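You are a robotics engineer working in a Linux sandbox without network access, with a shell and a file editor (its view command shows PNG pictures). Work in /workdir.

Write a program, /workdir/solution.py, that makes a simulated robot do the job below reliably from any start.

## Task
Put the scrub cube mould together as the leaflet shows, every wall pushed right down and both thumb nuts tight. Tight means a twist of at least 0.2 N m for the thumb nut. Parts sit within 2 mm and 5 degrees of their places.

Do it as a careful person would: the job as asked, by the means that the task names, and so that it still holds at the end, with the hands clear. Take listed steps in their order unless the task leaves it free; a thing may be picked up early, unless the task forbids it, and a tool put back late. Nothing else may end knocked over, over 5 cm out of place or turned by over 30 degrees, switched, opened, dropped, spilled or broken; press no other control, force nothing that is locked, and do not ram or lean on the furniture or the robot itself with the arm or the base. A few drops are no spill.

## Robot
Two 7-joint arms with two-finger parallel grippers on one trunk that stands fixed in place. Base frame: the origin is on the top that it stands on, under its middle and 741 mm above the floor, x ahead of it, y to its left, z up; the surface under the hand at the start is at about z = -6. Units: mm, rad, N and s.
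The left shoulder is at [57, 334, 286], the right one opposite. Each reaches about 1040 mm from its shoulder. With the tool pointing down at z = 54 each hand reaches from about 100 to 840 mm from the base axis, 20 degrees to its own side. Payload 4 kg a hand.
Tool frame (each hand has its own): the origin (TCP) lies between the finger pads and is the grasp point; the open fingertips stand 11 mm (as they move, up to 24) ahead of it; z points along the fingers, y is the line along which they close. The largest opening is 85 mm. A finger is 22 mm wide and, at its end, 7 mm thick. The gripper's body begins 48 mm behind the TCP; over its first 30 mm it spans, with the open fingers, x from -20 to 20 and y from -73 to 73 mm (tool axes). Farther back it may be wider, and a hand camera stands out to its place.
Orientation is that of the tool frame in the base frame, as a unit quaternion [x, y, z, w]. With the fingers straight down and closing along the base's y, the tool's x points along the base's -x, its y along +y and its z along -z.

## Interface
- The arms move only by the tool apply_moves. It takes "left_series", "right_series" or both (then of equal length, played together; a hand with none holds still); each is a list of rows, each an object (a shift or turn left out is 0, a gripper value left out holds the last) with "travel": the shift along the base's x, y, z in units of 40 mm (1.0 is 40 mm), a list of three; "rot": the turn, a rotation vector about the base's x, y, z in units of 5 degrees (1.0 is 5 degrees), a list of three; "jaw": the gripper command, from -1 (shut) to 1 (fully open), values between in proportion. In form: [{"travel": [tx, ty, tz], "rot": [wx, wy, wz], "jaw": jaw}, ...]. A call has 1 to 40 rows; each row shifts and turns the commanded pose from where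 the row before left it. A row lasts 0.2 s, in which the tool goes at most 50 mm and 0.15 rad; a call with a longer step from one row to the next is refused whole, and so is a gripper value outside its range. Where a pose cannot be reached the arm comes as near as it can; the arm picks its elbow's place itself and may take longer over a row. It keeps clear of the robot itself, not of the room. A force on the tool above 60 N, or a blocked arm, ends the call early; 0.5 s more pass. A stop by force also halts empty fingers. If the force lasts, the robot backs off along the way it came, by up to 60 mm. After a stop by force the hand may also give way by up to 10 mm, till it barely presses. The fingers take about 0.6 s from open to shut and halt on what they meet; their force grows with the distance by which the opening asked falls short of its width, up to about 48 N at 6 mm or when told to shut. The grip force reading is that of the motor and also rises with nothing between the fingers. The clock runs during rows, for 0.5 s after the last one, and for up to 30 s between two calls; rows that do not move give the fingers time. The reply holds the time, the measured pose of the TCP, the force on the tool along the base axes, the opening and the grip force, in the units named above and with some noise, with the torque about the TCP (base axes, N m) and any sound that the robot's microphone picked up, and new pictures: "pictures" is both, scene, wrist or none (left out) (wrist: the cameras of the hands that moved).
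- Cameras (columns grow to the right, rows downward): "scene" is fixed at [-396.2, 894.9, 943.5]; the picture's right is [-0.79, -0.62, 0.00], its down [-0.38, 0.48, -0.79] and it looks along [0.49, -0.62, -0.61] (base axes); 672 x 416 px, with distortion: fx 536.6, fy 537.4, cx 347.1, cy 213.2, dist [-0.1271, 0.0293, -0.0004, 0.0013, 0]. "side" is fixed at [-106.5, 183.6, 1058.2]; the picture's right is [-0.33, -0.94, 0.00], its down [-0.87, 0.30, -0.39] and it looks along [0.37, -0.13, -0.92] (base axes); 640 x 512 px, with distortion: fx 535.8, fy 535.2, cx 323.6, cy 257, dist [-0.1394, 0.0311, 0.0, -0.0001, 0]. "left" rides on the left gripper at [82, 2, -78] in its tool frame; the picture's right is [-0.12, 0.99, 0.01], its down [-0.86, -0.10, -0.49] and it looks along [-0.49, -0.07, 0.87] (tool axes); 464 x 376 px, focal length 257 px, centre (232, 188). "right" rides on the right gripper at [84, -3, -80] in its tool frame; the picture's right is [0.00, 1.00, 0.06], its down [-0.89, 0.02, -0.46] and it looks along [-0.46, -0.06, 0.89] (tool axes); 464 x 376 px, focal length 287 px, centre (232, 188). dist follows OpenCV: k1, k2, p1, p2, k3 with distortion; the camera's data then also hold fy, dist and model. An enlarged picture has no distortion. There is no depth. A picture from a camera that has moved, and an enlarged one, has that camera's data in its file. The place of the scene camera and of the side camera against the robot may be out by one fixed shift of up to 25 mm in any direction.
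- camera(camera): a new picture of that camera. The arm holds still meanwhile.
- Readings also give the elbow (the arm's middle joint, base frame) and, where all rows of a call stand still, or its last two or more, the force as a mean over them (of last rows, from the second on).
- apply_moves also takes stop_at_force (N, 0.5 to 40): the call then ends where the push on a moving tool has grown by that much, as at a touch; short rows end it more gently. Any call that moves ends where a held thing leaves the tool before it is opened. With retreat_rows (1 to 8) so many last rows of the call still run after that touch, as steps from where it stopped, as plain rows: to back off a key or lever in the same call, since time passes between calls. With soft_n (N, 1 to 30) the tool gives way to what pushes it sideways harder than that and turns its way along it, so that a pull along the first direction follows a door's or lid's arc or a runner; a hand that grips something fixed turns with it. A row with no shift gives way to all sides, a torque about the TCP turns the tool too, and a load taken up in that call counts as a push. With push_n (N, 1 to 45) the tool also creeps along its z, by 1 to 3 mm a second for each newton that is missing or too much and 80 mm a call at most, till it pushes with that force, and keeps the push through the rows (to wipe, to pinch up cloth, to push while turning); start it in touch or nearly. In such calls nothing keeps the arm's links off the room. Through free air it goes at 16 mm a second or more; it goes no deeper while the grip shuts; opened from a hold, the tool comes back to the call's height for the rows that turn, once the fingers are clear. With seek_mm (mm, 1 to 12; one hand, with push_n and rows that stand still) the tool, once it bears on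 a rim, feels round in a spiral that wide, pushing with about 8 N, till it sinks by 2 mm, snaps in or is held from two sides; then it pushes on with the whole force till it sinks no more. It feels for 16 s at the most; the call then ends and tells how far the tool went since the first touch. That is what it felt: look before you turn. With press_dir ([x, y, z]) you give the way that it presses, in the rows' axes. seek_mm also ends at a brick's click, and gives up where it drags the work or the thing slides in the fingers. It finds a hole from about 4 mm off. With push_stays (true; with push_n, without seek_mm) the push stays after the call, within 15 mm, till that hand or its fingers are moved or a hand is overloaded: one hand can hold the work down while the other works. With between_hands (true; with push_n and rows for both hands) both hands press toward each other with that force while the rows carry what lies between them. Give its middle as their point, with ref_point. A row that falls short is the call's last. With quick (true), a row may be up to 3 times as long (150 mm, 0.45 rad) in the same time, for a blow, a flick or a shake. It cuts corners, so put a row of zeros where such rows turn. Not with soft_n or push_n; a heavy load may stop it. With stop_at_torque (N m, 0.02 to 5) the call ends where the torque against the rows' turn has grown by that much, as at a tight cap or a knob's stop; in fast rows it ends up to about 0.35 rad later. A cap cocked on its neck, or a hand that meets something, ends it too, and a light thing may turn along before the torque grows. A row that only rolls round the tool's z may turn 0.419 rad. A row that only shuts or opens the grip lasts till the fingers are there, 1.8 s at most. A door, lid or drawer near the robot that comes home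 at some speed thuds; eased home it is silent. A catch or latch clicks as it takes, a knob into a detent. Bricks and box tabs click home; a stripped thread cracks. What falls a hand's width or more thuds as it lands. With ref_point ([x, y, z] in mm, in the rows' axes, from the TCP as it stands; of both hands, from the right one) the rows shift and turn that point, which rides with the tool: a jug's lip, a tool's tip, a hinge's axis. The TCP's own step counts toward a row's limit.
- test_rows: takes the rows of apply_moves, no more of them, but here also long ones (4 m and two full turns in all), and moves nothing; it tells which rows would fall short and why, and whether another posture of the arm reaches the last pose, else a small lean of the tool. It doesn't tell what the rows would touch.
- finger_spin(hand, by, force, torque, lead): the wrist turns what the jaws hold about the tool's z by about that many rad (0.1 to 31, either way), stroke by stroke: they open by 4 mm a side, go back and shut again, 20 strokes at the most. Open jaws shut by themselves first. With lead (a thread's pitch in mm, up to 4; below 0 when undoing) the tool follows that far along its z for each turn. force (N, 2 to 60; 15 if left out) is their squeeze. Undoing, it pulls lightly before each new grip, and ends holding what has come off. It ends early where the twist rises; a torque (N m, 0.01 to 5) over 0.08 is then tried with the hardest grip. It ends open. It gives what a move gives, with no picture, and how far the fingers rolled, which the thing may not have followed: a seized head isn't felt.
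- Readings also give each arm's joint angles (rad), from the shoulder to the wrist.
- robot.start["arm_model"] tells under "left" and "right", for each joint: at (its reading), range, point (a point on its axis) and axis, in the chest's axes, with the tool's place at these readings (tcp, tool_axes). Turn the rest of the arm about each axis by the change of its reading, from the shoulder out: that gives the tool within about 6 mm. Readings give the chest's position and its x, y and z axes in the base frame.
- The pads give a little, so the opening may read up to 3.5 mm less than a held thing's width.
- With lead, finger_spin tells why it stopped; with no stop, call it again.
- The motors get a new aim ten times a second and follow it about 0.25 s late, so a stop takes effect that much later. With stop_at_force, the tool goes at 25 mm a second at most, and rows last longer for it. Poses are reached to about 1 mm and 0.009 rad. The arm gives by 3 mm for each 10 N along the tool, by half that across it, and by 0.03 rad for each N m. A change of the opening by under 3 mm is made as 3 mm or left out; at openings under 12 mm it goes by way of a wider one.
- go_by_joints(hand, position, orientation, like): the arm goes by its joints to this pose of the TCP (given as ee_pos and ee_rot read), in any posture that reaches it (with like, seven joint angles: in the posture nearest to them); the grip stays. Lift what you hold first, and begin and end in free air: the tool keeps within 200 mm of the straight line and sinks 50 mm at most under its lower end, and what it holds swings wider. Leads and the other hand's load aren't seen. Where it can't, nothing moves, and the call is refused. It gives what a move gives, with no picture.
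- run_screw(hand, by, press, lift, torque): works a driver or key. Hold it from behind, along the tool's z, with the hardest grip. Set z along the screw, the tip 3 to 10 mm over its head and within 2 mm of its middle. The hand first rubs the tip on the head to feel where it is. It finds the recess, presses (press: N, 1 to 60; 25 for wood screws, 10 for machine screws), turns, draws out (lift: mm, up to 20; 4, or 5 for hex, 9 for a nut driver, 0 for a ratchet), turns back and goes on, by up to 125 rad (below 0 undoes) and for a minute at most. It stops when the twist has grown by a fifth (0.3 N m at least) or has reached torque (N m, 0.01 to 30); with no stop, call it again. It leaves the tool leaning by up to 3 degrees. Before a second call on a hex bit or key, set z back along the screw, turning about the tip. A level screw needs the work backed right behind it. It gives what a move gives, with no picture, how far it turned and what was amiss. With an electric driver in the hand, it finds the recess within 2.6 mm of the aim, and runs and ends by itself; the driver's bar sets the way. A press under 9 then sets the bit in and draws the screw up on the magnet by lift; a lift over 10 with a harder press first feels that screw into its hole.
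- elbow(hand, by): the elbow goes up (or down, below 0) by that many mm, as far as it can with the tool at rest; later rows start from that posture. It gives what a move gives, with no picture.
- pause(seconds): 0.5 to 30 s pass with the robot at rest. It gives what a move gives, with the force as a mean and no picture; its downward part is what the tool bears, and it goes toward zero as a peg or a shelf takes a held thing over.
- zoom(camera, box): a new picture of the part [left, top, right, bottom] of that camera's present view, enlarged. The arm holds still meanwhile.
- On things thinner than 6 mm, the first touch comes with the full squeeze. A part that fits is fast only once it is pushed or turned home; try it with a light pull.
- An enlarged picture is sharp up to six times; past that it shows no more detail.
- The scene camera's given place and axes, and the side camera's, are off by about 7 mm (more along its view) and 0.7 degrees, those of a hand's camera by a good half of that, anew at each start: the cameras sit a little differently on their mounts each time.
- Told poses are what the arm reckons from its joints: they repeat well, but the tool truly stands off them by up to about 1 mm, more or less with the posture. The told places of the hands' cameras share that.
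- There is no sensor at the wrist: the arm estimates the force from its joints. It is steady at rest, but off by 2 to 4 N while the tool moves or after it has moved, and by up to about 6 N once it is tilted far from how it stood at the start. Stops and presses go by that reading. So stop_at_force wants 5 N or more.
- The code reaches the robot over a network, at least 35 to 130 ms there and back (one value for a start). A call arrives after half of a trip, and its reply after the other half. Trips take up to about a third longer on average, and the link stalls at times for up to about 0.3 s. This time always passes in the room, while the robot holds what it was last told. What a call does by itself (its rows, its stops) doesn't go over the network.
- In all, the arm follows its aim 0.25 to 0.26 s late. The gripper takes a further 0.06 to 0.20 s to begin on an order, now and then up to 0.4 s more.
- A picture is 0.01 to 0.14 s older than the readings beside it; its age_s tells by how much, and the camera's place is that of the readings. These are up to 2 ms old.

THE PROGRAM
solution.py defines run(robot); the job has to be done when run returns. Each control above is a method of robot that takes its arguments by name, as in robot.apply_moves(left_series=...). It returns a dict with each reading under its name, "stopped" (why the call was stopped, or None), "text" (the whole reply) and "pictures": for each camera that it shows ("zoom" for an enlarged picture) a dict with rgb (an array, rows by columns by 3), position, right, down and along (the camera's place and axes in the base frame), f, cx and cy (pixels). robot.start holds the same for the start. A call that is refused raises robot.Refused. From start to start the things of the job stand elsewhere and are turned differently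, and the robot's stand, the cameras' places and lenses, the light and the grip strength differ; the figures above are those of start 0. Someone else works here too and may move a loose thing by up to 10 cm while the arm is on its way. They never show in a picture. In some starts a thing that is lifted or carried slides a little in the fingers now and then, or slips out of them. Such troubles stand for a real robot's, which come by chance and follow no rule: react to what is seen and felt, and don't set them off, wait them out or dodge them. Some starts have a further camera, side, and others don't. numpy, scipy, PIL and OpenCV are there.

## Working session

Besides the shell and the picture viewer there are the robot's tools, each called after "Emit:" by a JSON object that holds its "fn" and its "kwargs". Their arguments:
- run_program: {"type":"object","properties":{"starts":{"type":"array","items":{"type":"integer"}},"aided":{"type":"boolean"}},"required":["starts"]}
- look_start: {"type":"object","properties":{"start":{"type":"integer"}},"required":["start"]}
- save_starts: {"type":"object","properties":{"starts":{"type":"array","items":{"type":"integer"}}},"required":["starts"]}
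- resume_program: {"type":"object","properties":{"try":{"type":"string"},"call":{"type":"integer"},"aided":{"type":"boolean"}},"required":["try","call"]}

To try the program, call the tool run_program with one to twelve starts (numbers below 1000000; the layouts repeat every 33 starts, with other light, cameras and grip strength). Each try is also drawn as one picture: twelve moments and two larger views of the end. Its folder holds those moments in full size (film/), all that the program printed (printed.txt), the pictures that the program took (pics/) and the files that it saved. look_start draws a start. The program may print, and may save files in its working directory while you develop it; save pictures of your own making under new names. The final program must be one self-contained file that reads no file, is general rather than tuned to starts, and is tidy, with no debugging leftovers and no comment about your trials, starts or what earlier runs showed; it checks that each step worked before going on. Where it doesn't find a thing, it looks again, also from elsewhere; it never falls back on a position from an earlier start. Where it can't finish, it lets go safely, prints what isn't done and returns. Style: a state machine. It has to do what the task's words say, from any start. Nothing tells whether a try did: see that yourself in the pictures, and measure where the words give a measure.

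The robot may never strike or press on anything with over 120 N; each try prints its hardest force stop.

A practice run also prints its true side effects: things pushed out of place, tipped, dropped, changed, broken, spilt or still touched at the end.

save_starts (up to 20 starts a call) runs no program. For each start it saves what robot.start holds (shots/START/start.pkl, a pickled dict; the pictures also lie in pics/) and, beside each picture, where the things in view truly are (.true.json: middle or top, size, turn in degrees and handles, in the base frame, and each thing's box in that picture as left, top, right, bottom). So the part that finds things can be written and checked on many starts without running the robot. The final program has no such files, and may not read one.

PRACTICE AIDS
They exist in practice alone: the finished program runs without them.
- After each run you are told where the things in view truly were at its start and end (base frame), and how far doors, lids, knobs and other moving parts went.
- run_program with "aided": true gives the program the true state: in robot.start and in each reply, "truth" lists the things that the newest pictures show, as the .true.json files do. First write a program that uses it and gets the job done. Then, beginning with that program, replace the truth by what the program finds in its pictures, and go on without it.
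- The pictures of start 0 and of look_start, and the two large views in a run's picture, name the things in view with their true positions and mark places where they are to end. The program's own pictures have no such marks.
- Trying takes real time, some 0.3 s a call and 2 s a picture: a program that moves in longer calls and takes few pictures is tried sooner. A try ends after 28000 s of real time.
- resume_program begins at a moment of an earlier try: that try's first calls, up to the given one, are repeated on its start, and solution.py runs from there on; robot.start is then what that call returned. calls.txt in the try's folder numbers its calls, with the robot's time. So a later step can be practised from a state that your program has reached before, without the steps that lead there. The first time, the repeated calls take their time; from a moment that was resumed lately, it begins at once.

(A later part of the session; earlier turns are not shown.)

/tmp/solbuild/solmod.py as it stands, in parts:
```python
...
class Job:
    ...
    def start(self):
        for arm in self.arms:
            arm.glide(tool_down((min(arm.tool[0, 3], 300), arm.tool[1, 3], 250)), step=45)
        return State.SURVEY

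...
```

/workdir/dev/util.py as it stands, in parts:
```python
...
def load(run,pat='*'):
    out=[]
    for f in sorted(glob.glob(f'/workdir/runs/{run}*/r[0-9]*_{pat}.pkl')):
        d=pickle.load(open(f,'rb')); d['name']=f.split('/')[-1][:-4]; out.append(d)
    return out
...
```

Emit:
{"fn": "run_program", "kwargs": {"starts": [1,3,0,9,13,14,25,26]}}

```text
start 1: the program ran to its end; ended at 1715 s after 817 calls; force stops 0; side effects: none; picture: runs/021_start1/film.png
truly, at the start (base frame, mm): mould base middle [229.0, 63.0, 29.0], turned 132.0 degrees; side wall middle [317.0, 402.0, 24.0], turned 85.0 degrees; long divider middle [289.0, 407.0, 24.0], turned 90.0 degrees; side wall middle [362.0, 398.0, 24.0], turned 85.0 degrees; cross divider middle [250.0, -147.0, 28.0], turned -168.0 degrees; cross divider middle [250.0, -192.0, 28.0], turned -168.0 degrees; cross divider middle [261.0, -222.0, 28.0], turned -167.0 degrees; end wall middle [275.0, -283.0, 20.0], turned -167.0 degrees; end wall middle [297.0, -396.0, 13.0], turned 12.0 degrees; thumb nut middle [198.0, 440.0, 8.0], turned -154.0 degrees; thumb nut middle [193.0, 359.0, 8.0], turned -160.0 degrees; mould leaflet middle [549.0, -27.0, 124.0], turned -104.0 degrees; divider board middle [266.0, -242.0, 12.0], turned -77.0 degrees; wall board middle [286.0, 405.0, 1.0], turned -95.0 degrees; lilac sampler box left lid wing middle [501.0, 316.0, 658.0], turned to 0.0 degrees (shut 90.0, open 0.0); lilac sampler box left back ear middle [493.0, 235.0, 658.0], turned to 0.0 degrees (shut 90.0, open 0.0)
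truly, at the end (base frame, mm): mould base middle [233.0, 66.0, 29.0], turned 130.0 degrees; side wall middle [205.0, 42.0, 28.0], turned -50.0 degrees; long divider middle [233.0, 65.0, 28.0], turned 130.0 degrees; side wall middle [262.0, 90.0, 28.0], turned -50.0 degrees; cross divider middle [233.0, 65.0, 40.0], turned -140.0 degrees; cross divider middle [255.0, 40.0, 40.0], turned -140.0 degrees; cross divider middle [212.0, 91.0, 40.0], turned -140.0 degrees; end wall middle [289.0, 0.0, 32.0], turned -140.0 degrees; end wall middle [178.0, 132.0, 32.0], turned 40.0 degrees; thumb nut middle [294.0, -7.0, 60.0], turned 17.0 degrees; thumb nut middle [172.0, 138.0, 60.0], turned -3.0 degrees; washcloth middle [308.0, 634.0, 10.0], its own corners [[205.0, 637.0, -5.0], [299.0, 578.0, -5.0], [471.0, 676.0, -5.0], [257.0, 732.0, -3.0]], 38% lying open; wall board middle [286.0, 405.0, 1.0], turned -95.0 degrees; divider board middle [265.0, -241.0, 12.0], turned -77.0 degrees
truly, parts that move: lilac sampler box left lid wing turns from 90 (shut) to 0 (open) degrees: 0 at the start, 0 to 0 on the way, 0 at the end; lilac sampler box left back ear turns from 90 (shut) to 0 (open) degrees: 0 at the start, 0 to 0 on the way, 0 at the end; lilac sampler box left side turns from 90 (shut) to 0 (open) degrees: 0 at the start, 0 to 0 on the way, 0 at the end
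pick: the left arm was stopped: stopped in row 3 (left hand): the held thing left the tool; the commanded pose is now the measured one
pick: the fingers have not closed on the end wall
carry: the right arm was stopped: stopped (right hand): the held thing left the tool; the commanded pose is now the measured one
pick: the right arm was stopped: stopped in row 1 (right hand): the held thing left the tool; the commanded pose is now the measured one
The mould is put together and both nuts are tight.

start 3: the program ran to its end; ended at 1361 s after 640 calls; force stops 0; side effects: none; picture: runs/021_start3/film.png
truly, at the start (base frame, mm): mould base middle [236.0, -222.0, 33.0], turned -167.0 degrees; side wall middle [347.0, 176.0, 28.0], turned 98.0 degrees; long divider middle [305.0, 171.0, 28.0], turned 98.0 degrees; side wall middle [388.0, 182.0, 28.0], turned 98.0 degrees; cross divider middle [199.0, -342.0, 32.0], turned 177.0 degrees; cross divider middle [197.0, -383.0, 32.0], turned 177.0 degrees; cross divider middle [195.0, -425.0, 32.0], turned 177.0 degrees; end wall middle [193.0, -483.0, 25.0], turned 177.0 degrees; end wall middle [127.0, -567.0, 7.0], turned -11.0 degrees; thumb nut middle [272.0, 181.0, 14.0], turned -24.0 degrees; thumb nut middle [187.0, 120.0, 6.0], turned 143.0 degrees; wall board middle [319.0, 172.0, 7.0], turned -82.0 degrees; mould leaflet middle [542.0, -308.0, 131.0], turned -101.0 degrees; lilac sampler box left side middle [455.0, -89.0, 665.0], turned to 0.0 degrees (shut 90.0, open 0.0); lilac sampler box left back ear middle [464.0, -7.0, 665.0], turned to 0.0 degrees (shut 90.0, open 0.0); divider board middle [194.0, -444.0, 17.0], turned -93.0 degrees
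truly, at the end (base frame, mm): mould base middle [238.0, -212.0, 33.0], turned 179.0 degrees; side wall middle [239.0, -177.0, 32.0], turned -1.0 degrees; long divider middle [238.0, -212.0, 32.0], turned -1.0 degrees; side wall middle [238.0, -246.0, 32.0], turned -1.0 degrees; cross divider middle [238.0, -212.0, 43.0], turned -91.0 degrees; cross divider middle [208.0, -212.0, 43.0], turned -91.0 degrees; cross divider middle [269.0, -212.0, 43.0], turned -91.0 degrees; end wall middle [159.0, -211.0, 36.0], turned 89.0 degrees; end wall middle [317.0, -212.0, 36.0], turned -91.0 degrees; thumb nut middle [151.0, -210.0, 62.0], turned -11.0 degrees; thumb nut middle [326.0, -213.0, 62.0], turned 128.0 degrees; washcloth middle [334.0, 413.0, 17.0], its own corners [[233.0, 430.0, 2.0], [317.0, 359.0, 2.0], [501.0, 433.0, 2.0], [297.0, 517.0, 4.0]], 38% lying open; divider board middle [194.0, -444.0, 17.0], turned -93.0 degrees; jar lid middle [86.0, 831.0, 218.0], turned -8.0 degrees; scrub jar middle [86.0, 831.0, 193.0], turned -8.0 degrees; jar lid middle [94.0, 917.0, 218.0], turned -2.0 degrees
truly, parts that move: lilac sampler box left side turns from 90 (shut) to 0 (open) degrees: 0 at the start, 0 to 0 on the way, 0 at the end; lilac sampler box left back ear turns from 90 (shut) to 0 (open) degrees: 0 at the start, 0 to 0 on the way, 0 at the end
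The mould is put together and both nuts are tight.

start 0: the program ran to its end; ended at 1449 s after 672 calls; force stops 0; side effects: none; picture: runs/021_start0/film.png
truly, at the start (base frame, mm): mould base middle [208.0, 40.0, 28.0], turned -108.0 degrees; side wall middle [368.0, 427.0, 23.0], turned 87.0 degrees; long divider middle [314.0, 427.0, 23.0], turned 85.0 degrees; side wall middle [410.0, 425.0, 23.0], turned 87.0 degrees; cross divider middle [230.0, -133.0, 27.0], turned 168.0 degrees; cross divider middle [223.0, -176.0, 27.0], turned 167.0 degrees; cross divider middle [220.0, -201.0, 27.0], turned 173.0 degrees; end wall middle [213.0, -258.0, 20.0], turned 173.0 degrees; end wall middle [231.0, -381.0, 1.0], turned 127.0 degrees; thumb nut middle [280.0, 458.0, 9.0], turned 165.0 degrees; thumb nut middle [264.0, 304.0, 1.0], turned 81.0 degrees; mould leaflet middle [536.0, -22.0, 126.0], turned -90.0 degrees; wall board middle [340.0, 428.0, 2.0], turned -93.0 degrees; divider board middle [218.0, -220.0, 12.0], turned -97.0 degrees; lilac sampler box left lid wing middle [515.0, 300.0, 660.0], turned to 0.0 degrees (shut 90.0, open 0.0); lilac sampler box left back ear middle [498.0, 220.0, 660.0], turned to 0.0 degrees (shut 90.0, open 0.0)
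truly, at the end (base frame, mm): mould base middle [208.0, 38.0, 28.0], turned -107.0 degrees; side wall middle [241.0, 28.0, 27.0], turned 73.0 degrees; long divider middle [208.0, 38.0, 27.0], turned 73.0 degrees; side wall middle [175.0, 48.0, 27.0], turned 73.0 degrees; cross divider middle [208.0, 38.0, 38.0], turned 163.0 degrees; cross divider middle [199.0, 9.0, 38.0], turned 163.0 degrees; cross divider middle [217.0, 67.0, 38.0], turned 163.0 degrees; end wall middle [185.0, -37.0, 31.0], turned 163.0 degrees; end wall middle [231.0, 114.0, 31.0], turned -17.0 degrees; thumb nut middle [234.0, 121.0, 57.0], turned -7.0 degrees; thumb nut middle [182.0, -45.0, 57.0], turned -78.0 degrees; washcloth middle [356.0, 636.0, 12.0], its own corners [[254.0, 650.0, -3.0], [341.0, 581.0, -3.0], [522.0, 661.0, -3.0], [316.0, 739.0, -1.0]], 38% lying open; wall board middle [347.0, 426.0, 2.0], turned -93.0 degrees
truly, parts that move: lilac sampler box left lid wing turns from 90 (shut) to 0 (open) degrees: 0 at the start, 0 to 0 on the way, 0 at the end; lilac sampler box left back ear turns from 90 (shut) to 0 (open) degrees: 0 at the start, 0 to 0 on the way, 0 at the end; lilac sampler box left side turns from 90 (shut) to 0 (open) degrees: 0 at the start, 0 to 0 on the way, 0 at the end; lilac sampler box back wall turns from 90 (shut) to 0 (open) degrees: -0 at the start, -0 to -0 on the way, -0 at the end
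pick: the fingers have met something on their way to the thumb nut
The mould is put together and both nuts are tight.

start 9: the program ran to its end; ended at 1467 s after 700 calls; force stops 0; side effects: none; picture: runs/021_start9/film.png
truly, at the start (base frame, mm): mould base middle [218.0, -14.0, 28.0], turned -80.0 degrees; side wall middle [299.0, 327.0, 23.0], turned 94.0 degrees; long divider middle [240.0, 344.0, 23.0], turned 95.0 degrees; side wall middle [343.0, 331.0, 23.0], turned 94.0 degrees; cross divider middle [284.0, -198.0, 27.0], turned -176.0 degrees; cross divider middle [283.0, -273.0, 27.0], turned -175.0 degrees; cross divider middle [286.0, -304.0, 27.0], turned -174.0 degrees; end wall middle [293.0, -365.0, 19.0], turned -174.0 degrees; end wall middle [373.0, -444.0, 1.0], turned -155.0 degrees; thumb nut middle [163.0, 350.0, 2.0], turned -99.0 degrees; thumb nut middle [185.0, 205.0, -1.0], turned -144.0 degrees; mould leaflet middle [611.0, -57.0, 124.0], turned -93.0 degrees; divider board middle [288.0, -323.0, 11.0], turned -84.0 degrees; wall board middle [269.0, 325.0, 0.0], turned -86.0 degrees
truly, at the end (base frame, mm): mould base middle [219.0, -16.0, 28.0], turned -80.0 degrees; side wall middle [183.0, -23.0, 27.0], turned -80.0 degrees; long divider middle [219.0, -16.0, 27.0], turned 100.0 degrees; side wall middle [255.0, -10.0, 27.0], turned 100.0 degrees; cross divider middle [213.0, 16.0, 39.0], turned -170.0 degrees; cross divider middle [225.0, -49.0, 39.0], turned -170.0 degrees; cross divider middle [219.0, -16.0, 39.0], turned -170.0 degrees; end wall middle [234.0, -99.0, 31.0], turned -170.0 degrees; end wall middle [204.0, 67.0, 31.0], turned 10.0 degrees; thumb nut middle [203.0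, 76.0, 59.0], turned 178.0 degrees; thumb nut middle [235.0, -108.0, 59.0], turned 143.0 degrees; washcloth middle [282.0, 558.0, 10.0], its own corners [[179.0, 556.0, -6.0], [276.0, 501.0, -6.0], [442.0, 609.0, -6.0], [226.0, 653.0, -3.0]], 38% lying open; wall board middle [269.0, 325.0, 0.0], turned -85.0 degrees; divider board middle [288.0, -323.0, 11.0], turned -84.0 degrees
pick: the right arm was stopped: stopped in row 4 (right hand): the held thing left the tool; the commanded pose is now the measured one
pick: no grip reaches the thumb nut
The mould is put together and both nuts are tight.

start 13: the program ran to its end; ended at 1186 s after 645 calls; force stops 0; side effects: none; picture: runs/021_start13/film.png
truly, at the start (base frame, mm): mould base middle [198.0, 21.0, 29.0], turned -177.0 degrees; side wall middle [304.0, 436.0, 24.0], turned 88.0 degrees; long divider middle [275.0, 439.0, 24.0], turned 88.0 degrees; side wall middle [348.0, 435.0, 24.0], turned -92.0 degrees; cross divider middle [248.0, -113.0, 28.0], turned -179.0 degrees; cross divider middle [250.0, -175.0, 28.0], turned 172.0 degrees; cross divider middle [250.0, -201.0, 28.0], turned -179.0 degrees; end wall middle [193.0, -292.0, 6.0], turned 158.0 degrees; end wall middle [282.0, -389.0, -2.0], turned 179.0 degrees; thumb nut middle [206.0, 441.0, 9.0], turned -86.0 degrees; thumb nut middle [226.0, 355.0, 9.0], turned -154.0 degrees; mould leaflet middle [544.0, -54.0, 126.0], turned -85.0 degrees; wall board middle [274.0, 437.0, 2.0], turned -92.0 degrees; divider board middle [251.0, -221.0, 13.0], turned -89.0 degrees
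truly, at the end (base frame, mm): mould base middle [198.0, 20.0, 29.0], turned -177.0 degrees; side wall middle [196.0, 57.0, 28.0], turned 2.0 degrees; long divider middle [198.0, 20.0, 28.0], turned 3.0 degrees; side wall middle [199.0, -16.0, 28.0], turned -178.0 degrees; cross divider middle [197.0, 20.0, 40.0], turned -87.0 degrees; cross divider middle [165.0, 19.0, 40.0], turned 92.0 degrees; cross divider middle [230.0, 22.0, 40.0], turned -88.0 degrees; end wall middle [281.0, 24.0, 32.0], turned -88.0 degrees; end wall middle [114.0, 17.0, 32.0], turned 93.0 degrees; thumb nut middle [206.0, 441.0, 9.0], turned -86.0 degrees; thumb nut middle [105.0, 16.0, 60.0], turned 70.0 degrees; wall board middle [274.0, 437.0, 2.0], turned -92.0 degrees; washcloth middle [284.0, 655.0, 11.0], its own corners [[182.0, 659.0, -4.0], [275.0, 599.0, -4.0], [447.0, 696.0, -4.0], [235.0, 754.0, -2.0]], 38% lying open
pick: no grip reaches the thumb nut
pick: no grip reaches the thumb nut
pick: no grip reaches the thumb nut
pick: no grip reaches the thumb nut
pick: no grip reaches the thumb nut
pick: no grip reaches the thumb nut
pick: no grip reaches the thumb nut
pick: no grip reaches the thumb nut
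pick: no grip reaches the thumb nut
Not done: thumb nut

start 14: the program ran to its end; ended at 1638 s after 784 calls; force stops 0; side effects: none; picture: runs/021_start14/film.png
truly, at the start (base frame, mm): mould base middle [236.0, 41.0, 33.0], turned 116.0 degrees; side wall middle [292.0, 367.0, 28.0], turned 86.0 degrees; long divider middle [246.0, 386.0, 28.0], turned 85.0 degrees; side wall middle [354.0, 357.0, 28.0], turned 86.0 degrees; cross divider middle [281.0, -146.0, 32.0], turned -175.0 degrees; cross divider middle [294.0, -177.0, 32.0], turned -174.0 degrees; cross divider middle [290.0, -236.0, 32.0], turned -175.0 degrees; end wall middle [296.0, -298.0, 24.0], turned -175.0 degrees; end wall middle [321.0, -427.0, 17.0], turned 24.0 degrees; thumb nut middle [200.0, 420.0, 12.0], turned 79.0 degrees; thumb nut middle [231.0, 288.0, 12.0], turned 85.0 degrees; mould leaflet middle [524.0, 8.0, 129.0], turned -102.0 degrees; divider board middle [292.0, -256.0, 16.0], turned -85.0 degrees; lilac sampler box left side middle [481.0, 152.0, 663.0], turned to 0.0 degrees (shut 90.0, open 0.0); lilac sampler box left front ear middle [489.0, 67.0, 663.0], turned to -0.0 degrees (shut 90.0, open 0.0); wall board middle [279.0, 363.0, 5.0], turned -94.0 degrees
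truly, at the end (base frame, mm): mould base middle [238.0, 41.0, 33.0], turned 116.0 degrees; side wall middle [205.0, 24.0, 32.0], turned -64.0 degrees; long divider middle [238.0, 41.0, 32.0], turned 116.0 degrees; side wall middle [271.0, 57.0, 32.0], turned -64.0 degrees; cross divider middle [252.0, 11.0, 44.0], turned -154.0 degrees; cross divider middle [224.0, 70.0, 44.0], turned -154.0 degrees; cross divider middle [238.0, 41.0, 44.0], turned -154.0 degrees; end wall middle [276.0, -36.0, 36.0], turned -154.0 degrees; end wall middle [201.0, 117.0, 36.0], turned 26.0 degrees; thumb nut middle [197.0, 125.0, 64.0], turned -123.0 degrees; thumb nut middle [279.0, -44.0, 64.0], turned -77.0 degrees; washcloth middle [262.0, 620.0, 15.0], its own corners [[160.0, 617.0, -1.0], [257.0, 563.0, -1.0], [422.0, 673.0, -1.0], [205.0, 715.0, 2.0]], 38% lying open; wall board middle [279.0, 363.0, 5.0], turned -94.0 degrees; divider board middle [292.0, -256.0, 16.0], turned -85.0 degrees
truly, parts that move: lilac sampler box left side turns from 90 (shut) to 0 (open) degrees: 0 at the start, 0 to 0 on the way, 0 at the end; lilac sampler box left front ear turns from 90 (shut) to 0 (open) degrees: -0 at the start, -0 to -0 on the way, -0 at the end
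check: the side wall does not sit in its place
pick: the fingers have not closed on the thumb nut
pick: the right arm was stopped: stopped in row 4 (right hand): the held thing left the tool; the commanded pose is now the measured one
The mould is put together and both nuts are tight.

start 25: the program ran to its end; ended at 1690 s after 901 calls; force stops 0; side effects: none; picture: runs/021_start25/film.png
truly, at the start (base frame, mm): mould base middle [206.0, -12.0, 33.0], turned 8.0 degrees; side wall middle [296.0, 330.0, 28.0], turned 111.0 degrees; long divider middle [253.0, 313.0, 28.0], turned 111.0 degrees; side wall middle [338.0, 346.0, 28.0], turned 111.0 degrees; cross divider middle [265.0, -235.0, 32.0], turned -166.0 degrees; cross divider middle [276.0, -279.0, 32.0], turned -166.0 degrees; cross divider middle [300.0, -299.0, 32.0], turned -171.0 degrees; end wall middle [302.0, -384.0, 24.0], turned -166.0 degrees; end wall middle [352.0, -453.0, 10.0], turned 13.0 degrees; thumb nut middle [184.0, 354.0, 12.0], turned 96.0 degrees; thumb nut middle [258.0, 224.0, 12.0], turned -114.0 degrees; mould leaflet middle [548.0, -22.0, 128.0], turned -76.0 degrees; divider board middle [292.0, -343.0, 16.0], turned -76.0 degrees; wall board middle [267.0, 319.0, 5.0], turned -69.0 degrees
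truly, at the end (base frame, mm): mould base middle [206.0, -8.0, 33.0], turned 3.0 degrees; side wall middle [204.0, 29.0, 32.0], turned 3.0 degrees; long divider middle [206.0, -9.0, 32.0], turned -177.0 degrees; side wall middle [208.0, -46.0, 32.0], turned 3.0 degrees; cross divider middle [206.0, -8.0, 44.0], turned -87.0 degrees; cross divider middle [240.0, -7.0, 44.0], turned -87.0 degrees; cross divider middle [173.0, -10.0, 44.0], turned -87.0 degrees; end wall middle [120.0, -12.0, 36.0], turned 93.0 degrees; end wall middle [292.0, -4.0, 36.0], turned -87.0 degrees; thumb nut middle [301.0, -4.0, 64.0], turned 133.0 degrees; thumb nut middle [110.0, -13.0, 64.0], turned -113.0 degrees; washcloth middle [271.0, 544.0, 14.0], its own corners [[168.0, 541.0, -1.0], [265.0, 487.0, -1.0], [431.0, 596.0, -1.0], [214.0, 639.0, 1.0]], 38% lying open; divider board middle [292.0, -343.0, 16.0], turned -76.0 degrees; wall board middle [267.0, 319.0, 5.0], turned -69.0 degrees
start: the right arm was stopped: stopped in row 1 (right hand): the arm was blocked (hand on something outside); the commanded pose is now the measured one
survey: the right arm was stopped: stopped (right hand): the arm was blocked (hand on something outside); the commanded pose is now the measured one
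survey: the right arm was stopped: stopped (right hand): the arm was blocked (hand on something outside); the commanded pose is now the measured one
survey: the right arm was stopped: stopped (right hand): the arm was blocked; the commanded pose is now the measured one
tighten: the nut is not tight yet
tighten: the nut is not tight yet
The mould is put together and both nuts are tight.

start 26: the program ran to its end; ended at 1328 s after 617 calls; force stops 0; side effects: none; picture: runs/021_start26/film.png
truly, at the start (base frame, mm): mould base middle [190.0, -67.0, 33.0], turned 24.0 degrees; side wall middle [289.0, 211.0, 29.0], turned 86.0 degrees; long divider middle [248.0, 214.0, 29.0], turned 86.0 degrees; side wall middle [331.0, 208.0, 29.0], turned 86.0 degrees; cross divider middle [172.0, -336.0, 32.0], turned -178.0 degrees; cross divider middle [187.0, -362.0, 32.0], turned 178.0 degrees; cross divider middle [186.0, -404.0, 32.0], turned 178.0 degrees; end wall middle [184.0, -461.0, 25.0], turned 178.0 degrees; end wall middle [153.0, -530.0, 12.0], turned -5.0 degrees; thumb nut middle [189.0, 255.0, 14.0], turned 83.0 degrees; thumb nut middle [155.0, 114.0, 6.0], turned 45.0 degrees; mould leaflet middle [540.0, -269.0, 132.0], turned -85.0 degrees; divider board middle [185.0, -422.0, 18.0], turned -92.0 degrees; wall board middle [262.0, 213.0, 7.0], turned -94.0 degrees; lilac sampler box left front ear middle [442.0, -132.0, 665.0], turned to -0.0 degrees (shut 90.0, open 0.0); lilac sampler box left side middle [446.0, -46.0, 665.0], turned to 0.0 degrees (shut 90.0, open 0.0)
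truly, at the end (base frame, mm): mould base middle [190.0, -63.0, 33.0], turned 18.0 degrees; side wall middle [179.0, -31.0, 32.0], turned 18.0 degrees; long divider middle [190.0, -63.0, 32.0], turned -162.0 degrees; side wall middle [201.0, -96.0, 32.0], turned 18.0 degrees; cross divider middle [190.0, -64.0, 44.0], turned 108.0 degrees; cross divider middle [161.0, -73.0, 44.0], turned -72.0 degrees; cross divider middle [219.0, -54.0, 44.0], turned 108.0 degrees; end wall middle [115.0, -88.0, 36.0], turned 109.0 degrees; end wall middle [265.0, -38.0, 36.0], turned -72.0 degrees; thumb nut middle [107.0, -91.0, 62.0], turned -69.0 degrees; thumb nut middle [273.0, -36.0, 62.0], turned -138.0 degrees; washcloth middle [294.0, 448.0, 17.0], its own corners [[193.0, 459.0, 2.0], [281.0, 392.0, 2.0], [460.0, 478.0, 2.0], [251.0, 550.0, 4.0]], 38% lying open; divider board middle [185.0, -423.0, 18.0], turned -92.0 degrees; jar lid middle [22.0, 850.0, 218.0], turned -5.0 degrees; scrub jar middle [22.0, 850.0, 193.0], turned -5.0 degrees; jar lid middle [25.0, 937.0, 218.0], turned 2.0 degrees
truly, parts that move: lilac sampler box left front ear turns from 90 (shut) to 0 (open) degrees: -0 at the start, -0 to -0 on the way, -0 at the end; lilac sampler box left side turns from 90 (shut) to 0 (open) degrees: 0 at the start, 0 to 0 on the way, 0 at the end; lilac sampler box left back ear turns from 90 (shut) to 0 (open) degrees: 0 at the start, 0 to 0 on the way, 0 at the end; lilac sampler box left lid wing turns from 90 (shut) to 0 (open) degrees: 0 at the start, 0 to 0 on the way, 0 at the end
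The mould is put together and both nuts are tight.
```

```bash
cd /workdir && cat dev/lg.sh; cat dev/sol.py; W=220 dev/lg.sh 021_start25 0 30 1 | head -60
```

```text
#!/bin/bash
# lg.sh run from to [all]: log lines whose call number lies in from..to
awk -v a=${2:-0} -v b=${3:-99999} -v all=${4:-0} '{n=substr($1,2)+0} n>=a && n<=b && (all || ($2!="." && !(NF==2)))' /workdir/runs/$1/log.txt | sed -E 's/ +/ /g; s/\[ /[/g; s/([ \[-])0\./\1./g' | cut -c1-${W:-230}
"""from sol import * : the debug build's names, with notes going to the screen."""
import sys,os,glob,subprocess,time; os.environ['OMP_NUM_THREADS']='1'
sys.path[:0]=['/workdir/dev','/tmp/solbuild']; os.makedirs('/tmp/solbuild',exist_ok=True)
open('/tmp/solbuild/solmod.py','w').write('\n\n'.join(''.join(l for l in open(f) if not l.rstrip().endswith('# DEV')) for f in ['/workdir/src/a_geom.py','/workdir/dev/dbg.py']+sorted(glob.glob('/workdir/src/[b-y]_*.py'))))
import solmod; from solmod import *; from mont import mont
solmod.note=lambda *a:print(*[round(float(v),2) if isinstance(v,(float,np.floating)) else v for v in a])
def job_at(run,call,state=''):
    f=[f for f in sorted(glob.glob(f'/workdir/runs/{run}/job_*{state}.z')) if int(f.split('job_')[1][:4])<=call][-1]
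    return thaw(open(f,'rb').read(),None)[0]
def pic(run,i): return pickle.load(open(glob.glob(f'/workdir/runs/{run}/r{i:03d}_*.pkl')[0],'rb'))
def view_at(run,i,job):
    d=pic(run,i); return View(d['pic'],job.arms[HANDS.index(d['hand'])].camera,d['last'][d['hand']+'_gripper_width'])
def bgr(run,i): return np.ascontiguousarray(pic(run,i)['pic']['rgb'][...,::-1])
def overlay(view,things,blockers=(),scale=2):
    im=cv2.resize(np.clip(view.image[...,::-1],0,255).astype(np.uint8),None,fx=scale,fy=scale,interpolation=cv2.INTER_CUBIC)
    def dot(u,c): cv2.circle(im,tuple(np.round(((u+.5)*scale-.5)*16).astype(int).tolist()),20,c,-1,cv2.LINE_AA,4)
    for t in things:
        b=[*blockers,boxes_of(things,t)]; m=Match(t,view,1,b)
        for u in m._visible(b)[1]: dot(u,(0,0,255))
        for u,e in zip(view.project(t.at(m.model)),m.misses()):
            if abs(e)<max(.8,.3/view.grain(t.middle())): dot(u,(0,255,0))
    return im
[0|0] START
[0|0] . apply l 1.2 {} [299.2, 76.8, 250.0] F [-.9, 1.3, .4] Tz -.06 w 85.2 
[1|0] . apply r 3.5 {} [423.7, -335.2, 325.9] F [.0, .8, -.1] Tz .08 w 85.2 the right wrist leant on something, up to 63 N hardest press of base, trunk or arm so far: 62 N stops so far: 1 stopped in row 1 (right hand): t
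[2|0] TROUBLE the right arm was stopped: stopped in row 1 (right hand): the arm was blocked (hand on something outside); the commanded pose is now the measured one
[2|0] RECOVER
[3|0] SURVEY
[3|0] . go_by r 6.5 {} [424.0, -334.9, 324.3] F [-.5, -.2, .7] Tz .05 w 85.2 3.56 the right wrist leant on something, up to 67 N hardest press of base, trunk or arm so far: 66 N stops so far: 2 stopped (right hand): the 
[4|0] TROUBLE the right arm was stopped: stopped (right hand): the arm was blocked (hand on something outside); the commanded pose is now the measured one
[4|0] RECOVER
[5|0] SURVEY
[5|0] . go_by r 10.1 {} [421.8, -344.0, 318.6] F [.7, 1.6, -.3] Tz .02 w 85.2 3.47 the right wrist leant on something, up to 55 N hardest press of base, trunk or arm so far: 66 N stops so far: 3 stopped (right hand): the
[6|0] TROUBLE the right arm was stopped: stopped (right hand): the arm was blocked (hand on something outside); the commanded pose is now the measured one
[6|0] RECOVER
[7|0] SURVEY
[7|0] . go_by r 13.7 {} [420.5, -360.2, 309.6] F [-.1, 1.3, -.6] Tz .03 w 85.2 3.33 the right wrist leant on something, up to 28 N hardest press of base, trunk or arm so far: 66 N stops so far: 4 stopped (right hand): th
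[8|0] TROUBLE the right arm was stopped: stopped (right hand): the arm was blocked; the commanded pose is now the measured one
[8|0] RECOVER
[9|0] SURVEY
[9|0] . go_by r 25.6 {} [280.4, -599.7, 239.7] F [-.6, 1.8, -.5] Tz .02 w 85.2 .01 hardest press of base, trunk or arm so far: 66 N stops so far: 4
[10|0] . go_by l 28.6 {} [271.8, 16.6, 270.0] F [-.8, 1.9, 2.6] Tz -.09 w 85.2 .04 hardest press of base, trunk or arm so far: 66 N stops so far: 4
[13|1] . go_by l 33.7 {} [251.5, 11.3, 269.7] F [-.1, 1.4, .4] Tz .12 w 85.2 .02 hardest press of base, trunk or arm so far: 66 N stops so far: 4
[16|2] . go_by l 36.1 {} [270.0, 57.0, 229.8] F [-.7, .2, .0] Tz -.14 w 85.2 .02 hardest press of base, trunk or arm so far: 66 N stops so far: 4
[17|2] . go_by l 40.2 {} [322.2, 194.9, 269.7] F [.6, -1.3, 2.5] Tz .07 w 85.2 .02 hardest press of base, trunk or arm so far: 66 N stops so far: 4
[20|3] . go_by l 43.6 {} [238.2, 371.4, 270.3] F [.1, .9, 1.8] Tz .02 w 85.2 .02 hardest press of base, trunk or arm so far: 66 N stops so far: 4
[23|4] . go_by l 48.0 {} [279.9, 600.2, 239.8] F [.1, -1.2, -.3] Tz -.09 w 85.2 .01 hardest press of base, trunk or arm so far: 66 N stops so far: 4
[24|4] . go_by r 53.4 {} [237.5, -453.3, 269.4] F [-.9, .9, .1] Tz -.03 w 85.2 .12 hardest press of base, trunk or arm so far: 66 N stops so far: 4
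[27|5] . go_by r 58.5 {} [304.3, -231.5, 269.7] F [-.1, .5, -.3] Tz -.03 w 85.2 .01 hardest press of base, trunk or arm so far: 66 N stops so far: 4
[30|6] . go_by r 62.8 {} [355.9, -246.6, 269.7] F [-.5, .1, -1.6] Tz -.01 w 85.2 .06 hardest press of base, trunk or arm so far: 66 N stops so far: 4
```

```bash
cd /workdir && grep -n -E "grasp|TROUBLE|laid|take in" runs/021_start13/log.txt | cut -c1-260 | tail -42; ls runs/021_start13 | tail -30
```

```text
39:[71|21] take in side  [348. 435.  23.] up 1.00 0.87/683; side  [303. 437.  23.] up 1.00 0.84/693; long  [275. 440.  23.] up 1.00 0.90/593; thumb [205. 441.   8.] up 1.00 0.93/151; thumb [225. 355.   8.] up 1.00 0.91/123;
40:[71|21] take in
48:[81|24] take in cross [ 250. -175.   29.] up 1.00 0.91/502; cross [ 248. -112.   29.] up 1.00 0.90/450; end w [ 193. -292.    6.] up 0.74 0.93/411; cross [ 250. -201.   29.] up 1.00 0.89/367; end w [ 282. -389.   -2.] up 0.74 0.88/268;
49:[81|24] take in
52:[81|24] grasp side wall left 41.0 [347.65 435.43  23.44] grip [-0.    0.   51.57] [ 0.  0. -1.] 19.88
83:[109|29] grasp side wall left 41.17 [303.31 436.67  23.5 ] grip [-0.    0.   51.57] [ 0.  0. -1.] 19.88
112:[135|34] grasp long divider left 41.0 [274.86 439.84  23.35] grip [-0.    0.   51.48] [ 0.  0. -1.] 15.94
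141:[161|39] grasp cross divider left 40.64 [ 248.46 -112.42   28.58] grip [-0.    0.   66.36] [ 0.  0. -1.] 15.94
170:[187|44] grasp cross divider left 40.93 [ 249.66 -174.66   28.52] grip [-0.    0.   66.36] [ 0.  0. -1.] 10.94
199:[213|49] grasp cross divider left 40.64 [ 250.23 -200.89   28.63] grip [-0.    0.   66.36] [ 0.  0. -1.] 15.94
228:[239|54] grasp end wall right 42.6 [ 282.27 -389.1    -2.04] grip [-0.   17.67 56.62] [ 0.    0.17 -0.98] 43.53
260:[268|59] grasp end wall left 51.05 [ 193.08 -292.06    5.97] grip [-0.    9.73 54.03] [ 0.    0.77 -0.64] 43.53
276:[282|60] laid [-0.28 -0.34  0.51] [349.7  209.8   -0.88] up 0.73
286:[294|63] take in end w [350. 210.  -2.] up 0.73 0.96/577;
287:[294|63] take in
290:[294|63] grasp end wall right 42.62 [350.3  210.35  -1.56] grip [-0.   15.41 58.02] [ 0.    0.34 -0.94] 43.53
322:[323|68] grasp thumb nut left 41.94 [224.87 355.29   7.86] grip [ 0.    4.72 30.23] [-0.   -0.34 -0.94] 38.6
580:[565|82] TROUBLE no grip reaches the thumb nut
588:[575|85] take in thumb [206. 441.   7.] up 1.00 0.93/221;
589:[575|85] take in
592:[575|85] TROUBLE no grip reaches the thumb nut
600:[585|88] take in thumb [206. 442.   8.] up 1.00 0.90/224;
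601:[585|88] take in
604:[585|88] TROUBLE no grip reaches the thumb nut
612:[595|91] take in thumb [206. 441.   8.] up 1.00 0.93/224;
613:[595|91] take in
616:[595|91] TROUBLE no grip reaches the thumb nut
624:[605|94] take in thumb [206. 441.   7.] up 1.00 0.94/219;
625:[605|94] take in
628:[605|94] TROUBLE no grip reaches the thumb nut
636:[615|97] take in thumb [206. 441.   8.] up 1.00 0.95/221;
637:[615|97] take in
640:[615|97] TROUBLE no grip reaches the thumb nut
648:[625|100] take in thumb [206. 441.   8.] up 1.00 0.93/224;
649:[625|100] take in
652:[625|100] TROUBLE no grip reaches the thumb nut
660:[635|103] take in thumb [206. 441.   8.] up 1.00 0.95/222;
661:[635|103] take in
664:[635|103] TROUBLE no grip reaches the thumb nut
672:[645|106] take in thumb [206. 441.   8.] up 1.00 0.94/225; thumb [ 11. 430.  68.] up 1.00 0.27/3;
673:[645|106] take in thumb [  7. 429.  70.] up 0.00 0.43/6;
676:[645|106] TROUBLE no grip reaches the thumb nut
r078_tighten.pkl
r079_tighten.pkl
r080_check.pkl
r081_check.pkl
r082_inspect.pkl
r083_inspect.pkl
r084_inspect.pkl
r085_inspect.pkl
r086_inspect.pkl
r087_inspect.pkl
r088_inspect.pkl
r089_inspect.pkl
r090_inspect.pkl
r091_inspect.pkl
r092_inspect.pkl
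r093_inspect.pkl
r094_inspect.pkl
r095_inspect.pkl
r096_inspect.pkl
r097_inspect.pkl
r098_inspect.pkl
r099_inspect.pkl
r100_inspect.pkl
r101_inspect.pkl
r102_inspect.pkl
r103_inspect.pkl
r104_inspect.pkl
r105_inspect.pkl
solution.py
start.pkl
```

```bash
cd /workdir && cat > dev/t28.py <<'E'
import pickle,glob,numpy as np,json
rows=[]
for f in sorted(glob.glob('shots/*/start.pkl'),key=lambda s:int(s.split('/')[1])):
    d=pickle.load(open(f,'rb')); n=int(f.split('/')[1])
    lx=None
    for t in glob.glob(f'shots/{n}/pics/*.true.json'):
        j=json.load(open(t)); L=j if isinstance(j,list) else j.get('things',j)
        for o in L:
            if 'leaflet' in o['name']: lx=o.get('middle')
    print(n,np.round(d['left_ee_pos']),np.round(d['right_ee_pos']),lx, np.round(d['right_ee_rot'],2))
E
python dev/t28.py; cat src/b_kin.py; cat src/a_geom.py
```

```text
0 [471. 272. 257.] [ 431. -159.  242.] None [ 0.  1. -0.  0.]
1 [460. 289. 262.] [ 434. -153.  252.] None [-0.  1.  0.  0.]
2 [298. 742. 221.] [454. -71. 221.] None [ 0.  1.  0. -0.]
3 [373. -48. 279.] [ 163. -656.  352.] None [-0.  1. -0. -0.]
4 [487. 240. 220.] [ 437. -144.  274.] None [0. 1. 0. 0.]
5 [376.  -4. 226.] [ 276. -369.  308.] None [0. 1. 0. 0.]
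6 [375. -32. 229.] [ 373. -396.  320.] None [0. 1. 0. 0.]
7 [447. 108. 268.] [ 319. -199.  282.] None [0. 1. 0. 0.]
8 [375. -35. 303.] [ 406. -532.  275.] None [-0.  1.  0.  0.]
9 [454.  70. 245.] [ 412. -355.  324.] None [0. 1. 0. 0.]
10 [376.   0. 220.] [ 214. -775.  288.] None [-0.  1.  0.  0.]
11 [501. 212. 214.] [ 338. -166.  277.] None [0. 1. 0. 0.]
12 [372. -55. 222.] [ 351. -517.  286.] None [0. 1. 0. 0.]
13 [407. 214. 250.] [ 362. -102.  353.] None [0. 1. 0. 0.]
14 [356. 123. 349.] [ 413. -201.  305.] None [0. 1. 0. 0.]
15 [452. -83. 276.] [ 360. -513.  339.] None [-0.  1.  0.  0.]
16 [334. 172. 346.] [ 344. -151.  352.] None [-0.  1.  0.  0.]
17 [360. 699. 270.] [370. -67. 286.] None [ 0.  1.  0. -0.]
18 [372. -58. 273.] [ 309. -340.  287.] None [-0.  1. -0. -0.]
19 [442. 317. 255.] [450. -95. 245.] None [0. 1. 0. 0.]
20 [347. 145. 347.] [ 326. -188.  284.] None [0. 1. 0. 0.]
21 [375. -30. 298.] [ 254. -753.  280.] None [0. 1. 0. 0.]
22 [375. -23. 274.] [ 193. -650.  335.] None [0. 1. 0. 0.]
23 [375. -30. 274.] [ 473. -565.  289.] None [-0.  1.  0.  0.]
24 [376.  14. 252.] [ 449. -390.  265.] None [-0.  1.  0.  0.]
25 [369.  76. 348.] [ 425. -339.  327.] None [0. 1. 0. 0.]
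26 [374. -47. 225.] [ 255. -382.  352.] None [0. 1. 0. 0.]
27 [376.  18. 293.] [ 400. -483.  318.] None [0. 1. 0. 0.]
28 [374.  41. 328.] [ 484. -403.  282.] None [0. 1. 0. 0.]
29 [445. 117. 246.] [ 322. -195.  274.] None [0. 1. 0. 0.]
30 [388. 247. 350.] [ 433. -154.  245.] None [0. 1. 0. 0.]
31 [371.  65. 290.] [ 561. -369.  240.] None [-0.  1.  0.  0.]
32 [362. 104. 347.] [ 326. -188.  313.] None [ 0.  1.  0. -0.]
33 [418. 191. 263.] [ 433. -156.  265.] None [0. 1. 0. 0.]
34 [393. 237. 284.] [ 361. -106.  344.] None [-0.  1.  0.  0.]
66 [346. 147. 349.] [ 429. -166.  250.] None [0. 1. 0. 0.]
from a_geom import *  # DEV


# -------------------------------------------------------------- kinematics

class Kinematics:
    """Forward and inverse kinematics of one arm, for many postures at once."""

    def __init__(self, model, chest):
        points = np.array(model["point"] + [model["tcp"]], float) + chest
        axes = unit(np.array(model["axis"], float))
        tool = np.array(model["tool_axes"], float).T
        for i, angle in enumerate(model["at"]):
            back = turn(-angle * axes[i])
            points[i + 1:] = (points[i + 1:] - points[i]) @ back.T + points[i]
            axes[i + 1:] = axes[i + 1:] @ back.T
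            tool = back @ tool
        self.points, self.axes, self.tool = points, np.round(axes), np.round(tool)
        self.low, self.high = np.array(model["range"], float).T
        self.shoulder = np.array([points[0, 0], points[0, 1], points[1, 2]])
        self.upper, self.fore, self.hand = np.diff(points[[1, 3, 5, 7], 2])

    def chain(self, q):
        """Joint points with the TCP last, joint axes and tool axes."""
        q = np.atleast_2d(q)
        rotation = np.tile(np.eye(3), (len(q), 1, 1))
        points, axes = [np.tile(self.points[0], (len(q), 1))], []
        for i in range(7):
            axes.append(rotation @ self.axes[i])
            rotation = rotation @ turn(q[:, i, None] * self.axes[i])
            points.append(points[-1] + rotation @ (self.points[i + 1] - self.points[i]))
        return np.stack(points, 1), np.stack(axes, 1), rotation @ self.tool

    def frames(self, q):
        points, _, rotation = self.chain(q)
        result = np.tile(np.eye(4), (len(points), 1, 1))
        result[:, :3, :3], result[:, :3, 3] = rotation, points[:, 7]
        return result

    def slack(self, q):
        """How far the posture is from its nearest joint limit (rad)."""
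        return np.minimum(q - self.low, self.high - q).min(-1)

    def solve(self, frames, swivel=0.0):
        """Elbow-up postures for tool frames, with the elbow swung aside by `swivel` (rad)."""
        frames = np.reshape(frames, (-1, 4, 4))
        reach = frames[:, :3, 3] - self.hand * frames[:, :3, 2] - self.shoulder
        length = norm(reach, axis=1, keepdims=True)
        along = reach / length
        up = unit(Z - along * along[:, 2:])
        swivel = np.reshape(swivel, (-1, 1))
        out = up * np.cos(swivel) + np.cross(along, up) * np.sin(swivel)
        cosine = np.clip((self.upper ** 2 + length ** 2 - self.fore ** 2) / (2 * self.upper * length), -1, 0.9999)
        upper = along * cosine + out * np.sqrt(1 - cosine ** 2)
        fore = unit(reach - self.upper * upper)
        hinge = unit(np.cross(upper, fore))
        first = self._euler(np.stack([np.cross(hinge, upper), hinge, upper], 2))
        flipped = np.abs(first[:, 2]) > np.pi / 2
        first[flipped] = first[flipped] * [1, -1, 1] - np.sign(first[flipped]) * [np.pi, 0, np.pi]
        forearm = np.stack([np.cross(hinge, fore), hinge, fore], 1)
        last = self._euler(forearm @ frames[:, :3, :3] @ self.tool.T)
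        bend = np.arccos(np.clip((upper * fore).sum(1), -1, 1))
        return self.refine(frames, np.c_[first, bend, last] * self.axes.sum(1))

    def refine(self, frames, q, rounds=4):
        """Postures near `q` for the frames, and whether each one reaches its frame."""
        frames, q = np.reshape(frames, (-1, 4, 4)), np.array(np.atleast_2d(q), float)
        for step in range(rounds + 1):
            points, axes, rotation = self.chain(q)
            error = np.c_[frames[:, :3, 3] - points[:, 7],
                          300 * turn_of(frames[:, :3, :3] @ rotation.transpose(0, 2, 1))]
            if step < rounds:
                columns = np.concatenate([np.cross(axes, points[:, 7:] - points[:, :7]), 300 * axes], 2)
                normal = columns.transpose(0, 2, 1) @ columns + 25 * np.eye(6)
                q += np.clip((columns @ np.linalg.solve(normal, error[..., None]))[..., 0], -0.3, 0.3)
        return q, (norm(error, axis=1) < 1.0) & (self.slack(q) > 0)

    @staticmethod
    def _euler(m):
        """Angles about z, y and z, the middle one positive."""
        first = np.arctan2(m[:, 1, 2], m[:, 0, 2])
        middle = np.arccos(np.clip(m[:, 2, 2], -1, 1))
        both = np.arctan2(m[:, 1, 0] - m[:, 0, 1], m[:, 0, 0] + m[:, 1, 1])
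        return np.c_[first, middle, (both - first + np.pi) % (2 * np.pi) - np.pi]
from collections import Counter, deque
from contextlib import suppress
from enum import Enum
from functools import cache, cached_property
from itertools import product

import cv2
import numpy as np
from scipy.sparse.csgraph import dijkstra
from scipy.spatial.transform import Rotation

# ---------------------------------------------------------------- geometry

HANDS = ("left", "right")
X, Y, Z = np.eye(3)
CHANCE = np.random.default_rng(0)
rad, deg, norm, inv = np.radians, np.degrees, np.linalg.norm, np.linalg.inv


def unit(v):
    return v / np.maximum(norm(v, axis=-1, keepdims=True), 1e-12)


def turn(vector):
    """Rotation matrices of rotation vectors."""
    return Rotation.from_rotvec(vector).as_matrix()


def turn_of(matrix):
    """Rotation vectors of rotation matrices."""
    return Rotation.from_matrix(matrix).as_rotvec()


def pose(rotation=None, position=(0, 0, 0)):
    result = np.eye(4)
    if rotation is not None:
        result[:3, :3] = rotation
    result[:3, 3] = position
    return result


def shift(x, y, z):
    return pose(None, (x, y, z))


def spin(axis, degrees):
    return pose(turn(axis * rad(degrees)))


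def apply(frame, points):
    return np.asarray(points, float) @ frame[:3, :3].T + frame[:3, 3]


def moved(frame, vector):
    """The frame shifted along the base's axes."""
    return pose(frame[:3, :3], frame[:3, 3] + vector)


def gap(a, b):
    """Distance (mm) and angle (degrees) between two frames."""
    return norm(a[:3, 3] - b[:3, 3]), deg(norm(turn_of(a[:3, :3] @ b[:3, :3].T)))


def heading(vector):
    return deg(np.arctan2(vector[1], vector[0]))


def tool_down(position, yaw=0.0, lean=0.0):
    """A tool pose whose camera faces `yaw`; a positive lean makes it look more steeply down."""
    return pose(turn(Z * rad(yaw)) @ np.diag([-1.0, 1.0, -1.0]) @ turn(Y * rad(lean)), position)


def place(frames, boxes):
    """Boxes, given by two corners, set into frames. Each becomes five rows: axes, middle, half sizes."""
    frames, boxes = np.asarray(frames), np.asarray(boxes, float)
    axes = np.swapaxes(frames[..., :3, :3], -1, -2)
    result = np.zeros(frames.shape[:-2] + (len(boxes), 5, 3))
    result[..., :3, :] = axes[..., None, :, :]
    result[..., 3, :] = boxes.mean(1) @ axes + frames[..., None, :3, 3]
    result[..., 4, :] = np.abs(boxes[:, 1] - boxes[:, 0]) / 2
    return result


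def corners_of(boxes):
    signs = np.array([(x, y, z) for x in (-1, 1) for y in (-1, 1) for z in (-1, 1)])
    return boxes[..., 3:4, :] + (signs * boxes[..., 4:, :]) @ boxes[..., :3, :]


def joined(box_sets):
    return np.concatenate([np.zeros((0, 5, 3))] + list(box_sets))


def clearance(movers, obstacles, enough=30.0):
    """For each moving box, its distance from the nearest obstacle, up to `enough`."""
    flat = movers.reshape(-1, 5, 3)
    result = np.full(len(flat), float(enough))
    extents = [np.einsum("nij,ni->nj", np.abs(b[:, :3]), b[:, 4]) for b in (flat, obstacles)]
    apart = np.abs(flat[:, None, 3] - obstacles[:, 3]) - extents[0][:, None] - extents[1]
    i, j = np.nonzero((apart < enough).all(2))
    a, b = flat[i], obstacles[j]
    crossed = unit(np.cross(a[:, :3, None], b[:, None, :3]).reshape(-1, 9, 3) + 1e-9)
    axes = np.concatenate([a[:, :3], b[:, :3], crossed], 1)
    spans = np.concatenate([(a[:, 3] - b[:, 3])[:, None], a[:, :3] * a[:, 4, :, None], b[:, :3] * b[:, 4, :, None]], 1)
    lengths = np.abs(axes @ spans.transpose(0, 2, 1))
    np.minimum.at(result, i, (lengths[..., 0] - lengths[..., 1:].sum(2)).max(1))
    return result.reshape(movers.shape[:-2])


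def hidden(points, eye, boxes):
    """Which points a box hides from the eye."""
    start = np.einsum("bij,bj->bi", boxes[:, :3], eye - boxes[:, 3])
    ray = ((points - eye) @ boxes[:, :3].reshape(-1, 3).T).reshape(len(points), len(boxes), 3) + 1e-9
    middle, half = -start / ray, (boxes[:, 4] - 0.1) / np.abs(ray)
    enter, leave = (middle - half).max(2), (middle + half).min(2)
    return ((enter < leave) & (enter > 0) & (enter < 1)).any(1)
```

```bash
cd /workdir && ls runs/021_start25/film runs/021_start25/pics | head -30; head -5 runs/021_start25/calls.txt | cut -c1-400
```

```text
runs/021_start25/film:
00_0s.png
01_48s.png
02_103s.png
03_188s.png
04_269s.png
05_420s.png
06_588s.png
07_896s.png
08_1046s.png
09_1227s.png
10_1516s.png
11_1690s.png

runs/021_start25/pics:
000_left.json
000_left.png
000_right.json
000_right.png
000_scene.json
000_scene.png
000_side.json
000_side.png
016_left.json
016_left.png
020_left.json
020_left.png
025_left.json
025_left.png
028_left.json
1 1.2 s apply_moves
2 3.5 s apply_moves
3 5.1 s pause
4 6.5 s go_by_joints
5 8.1 s pause
```

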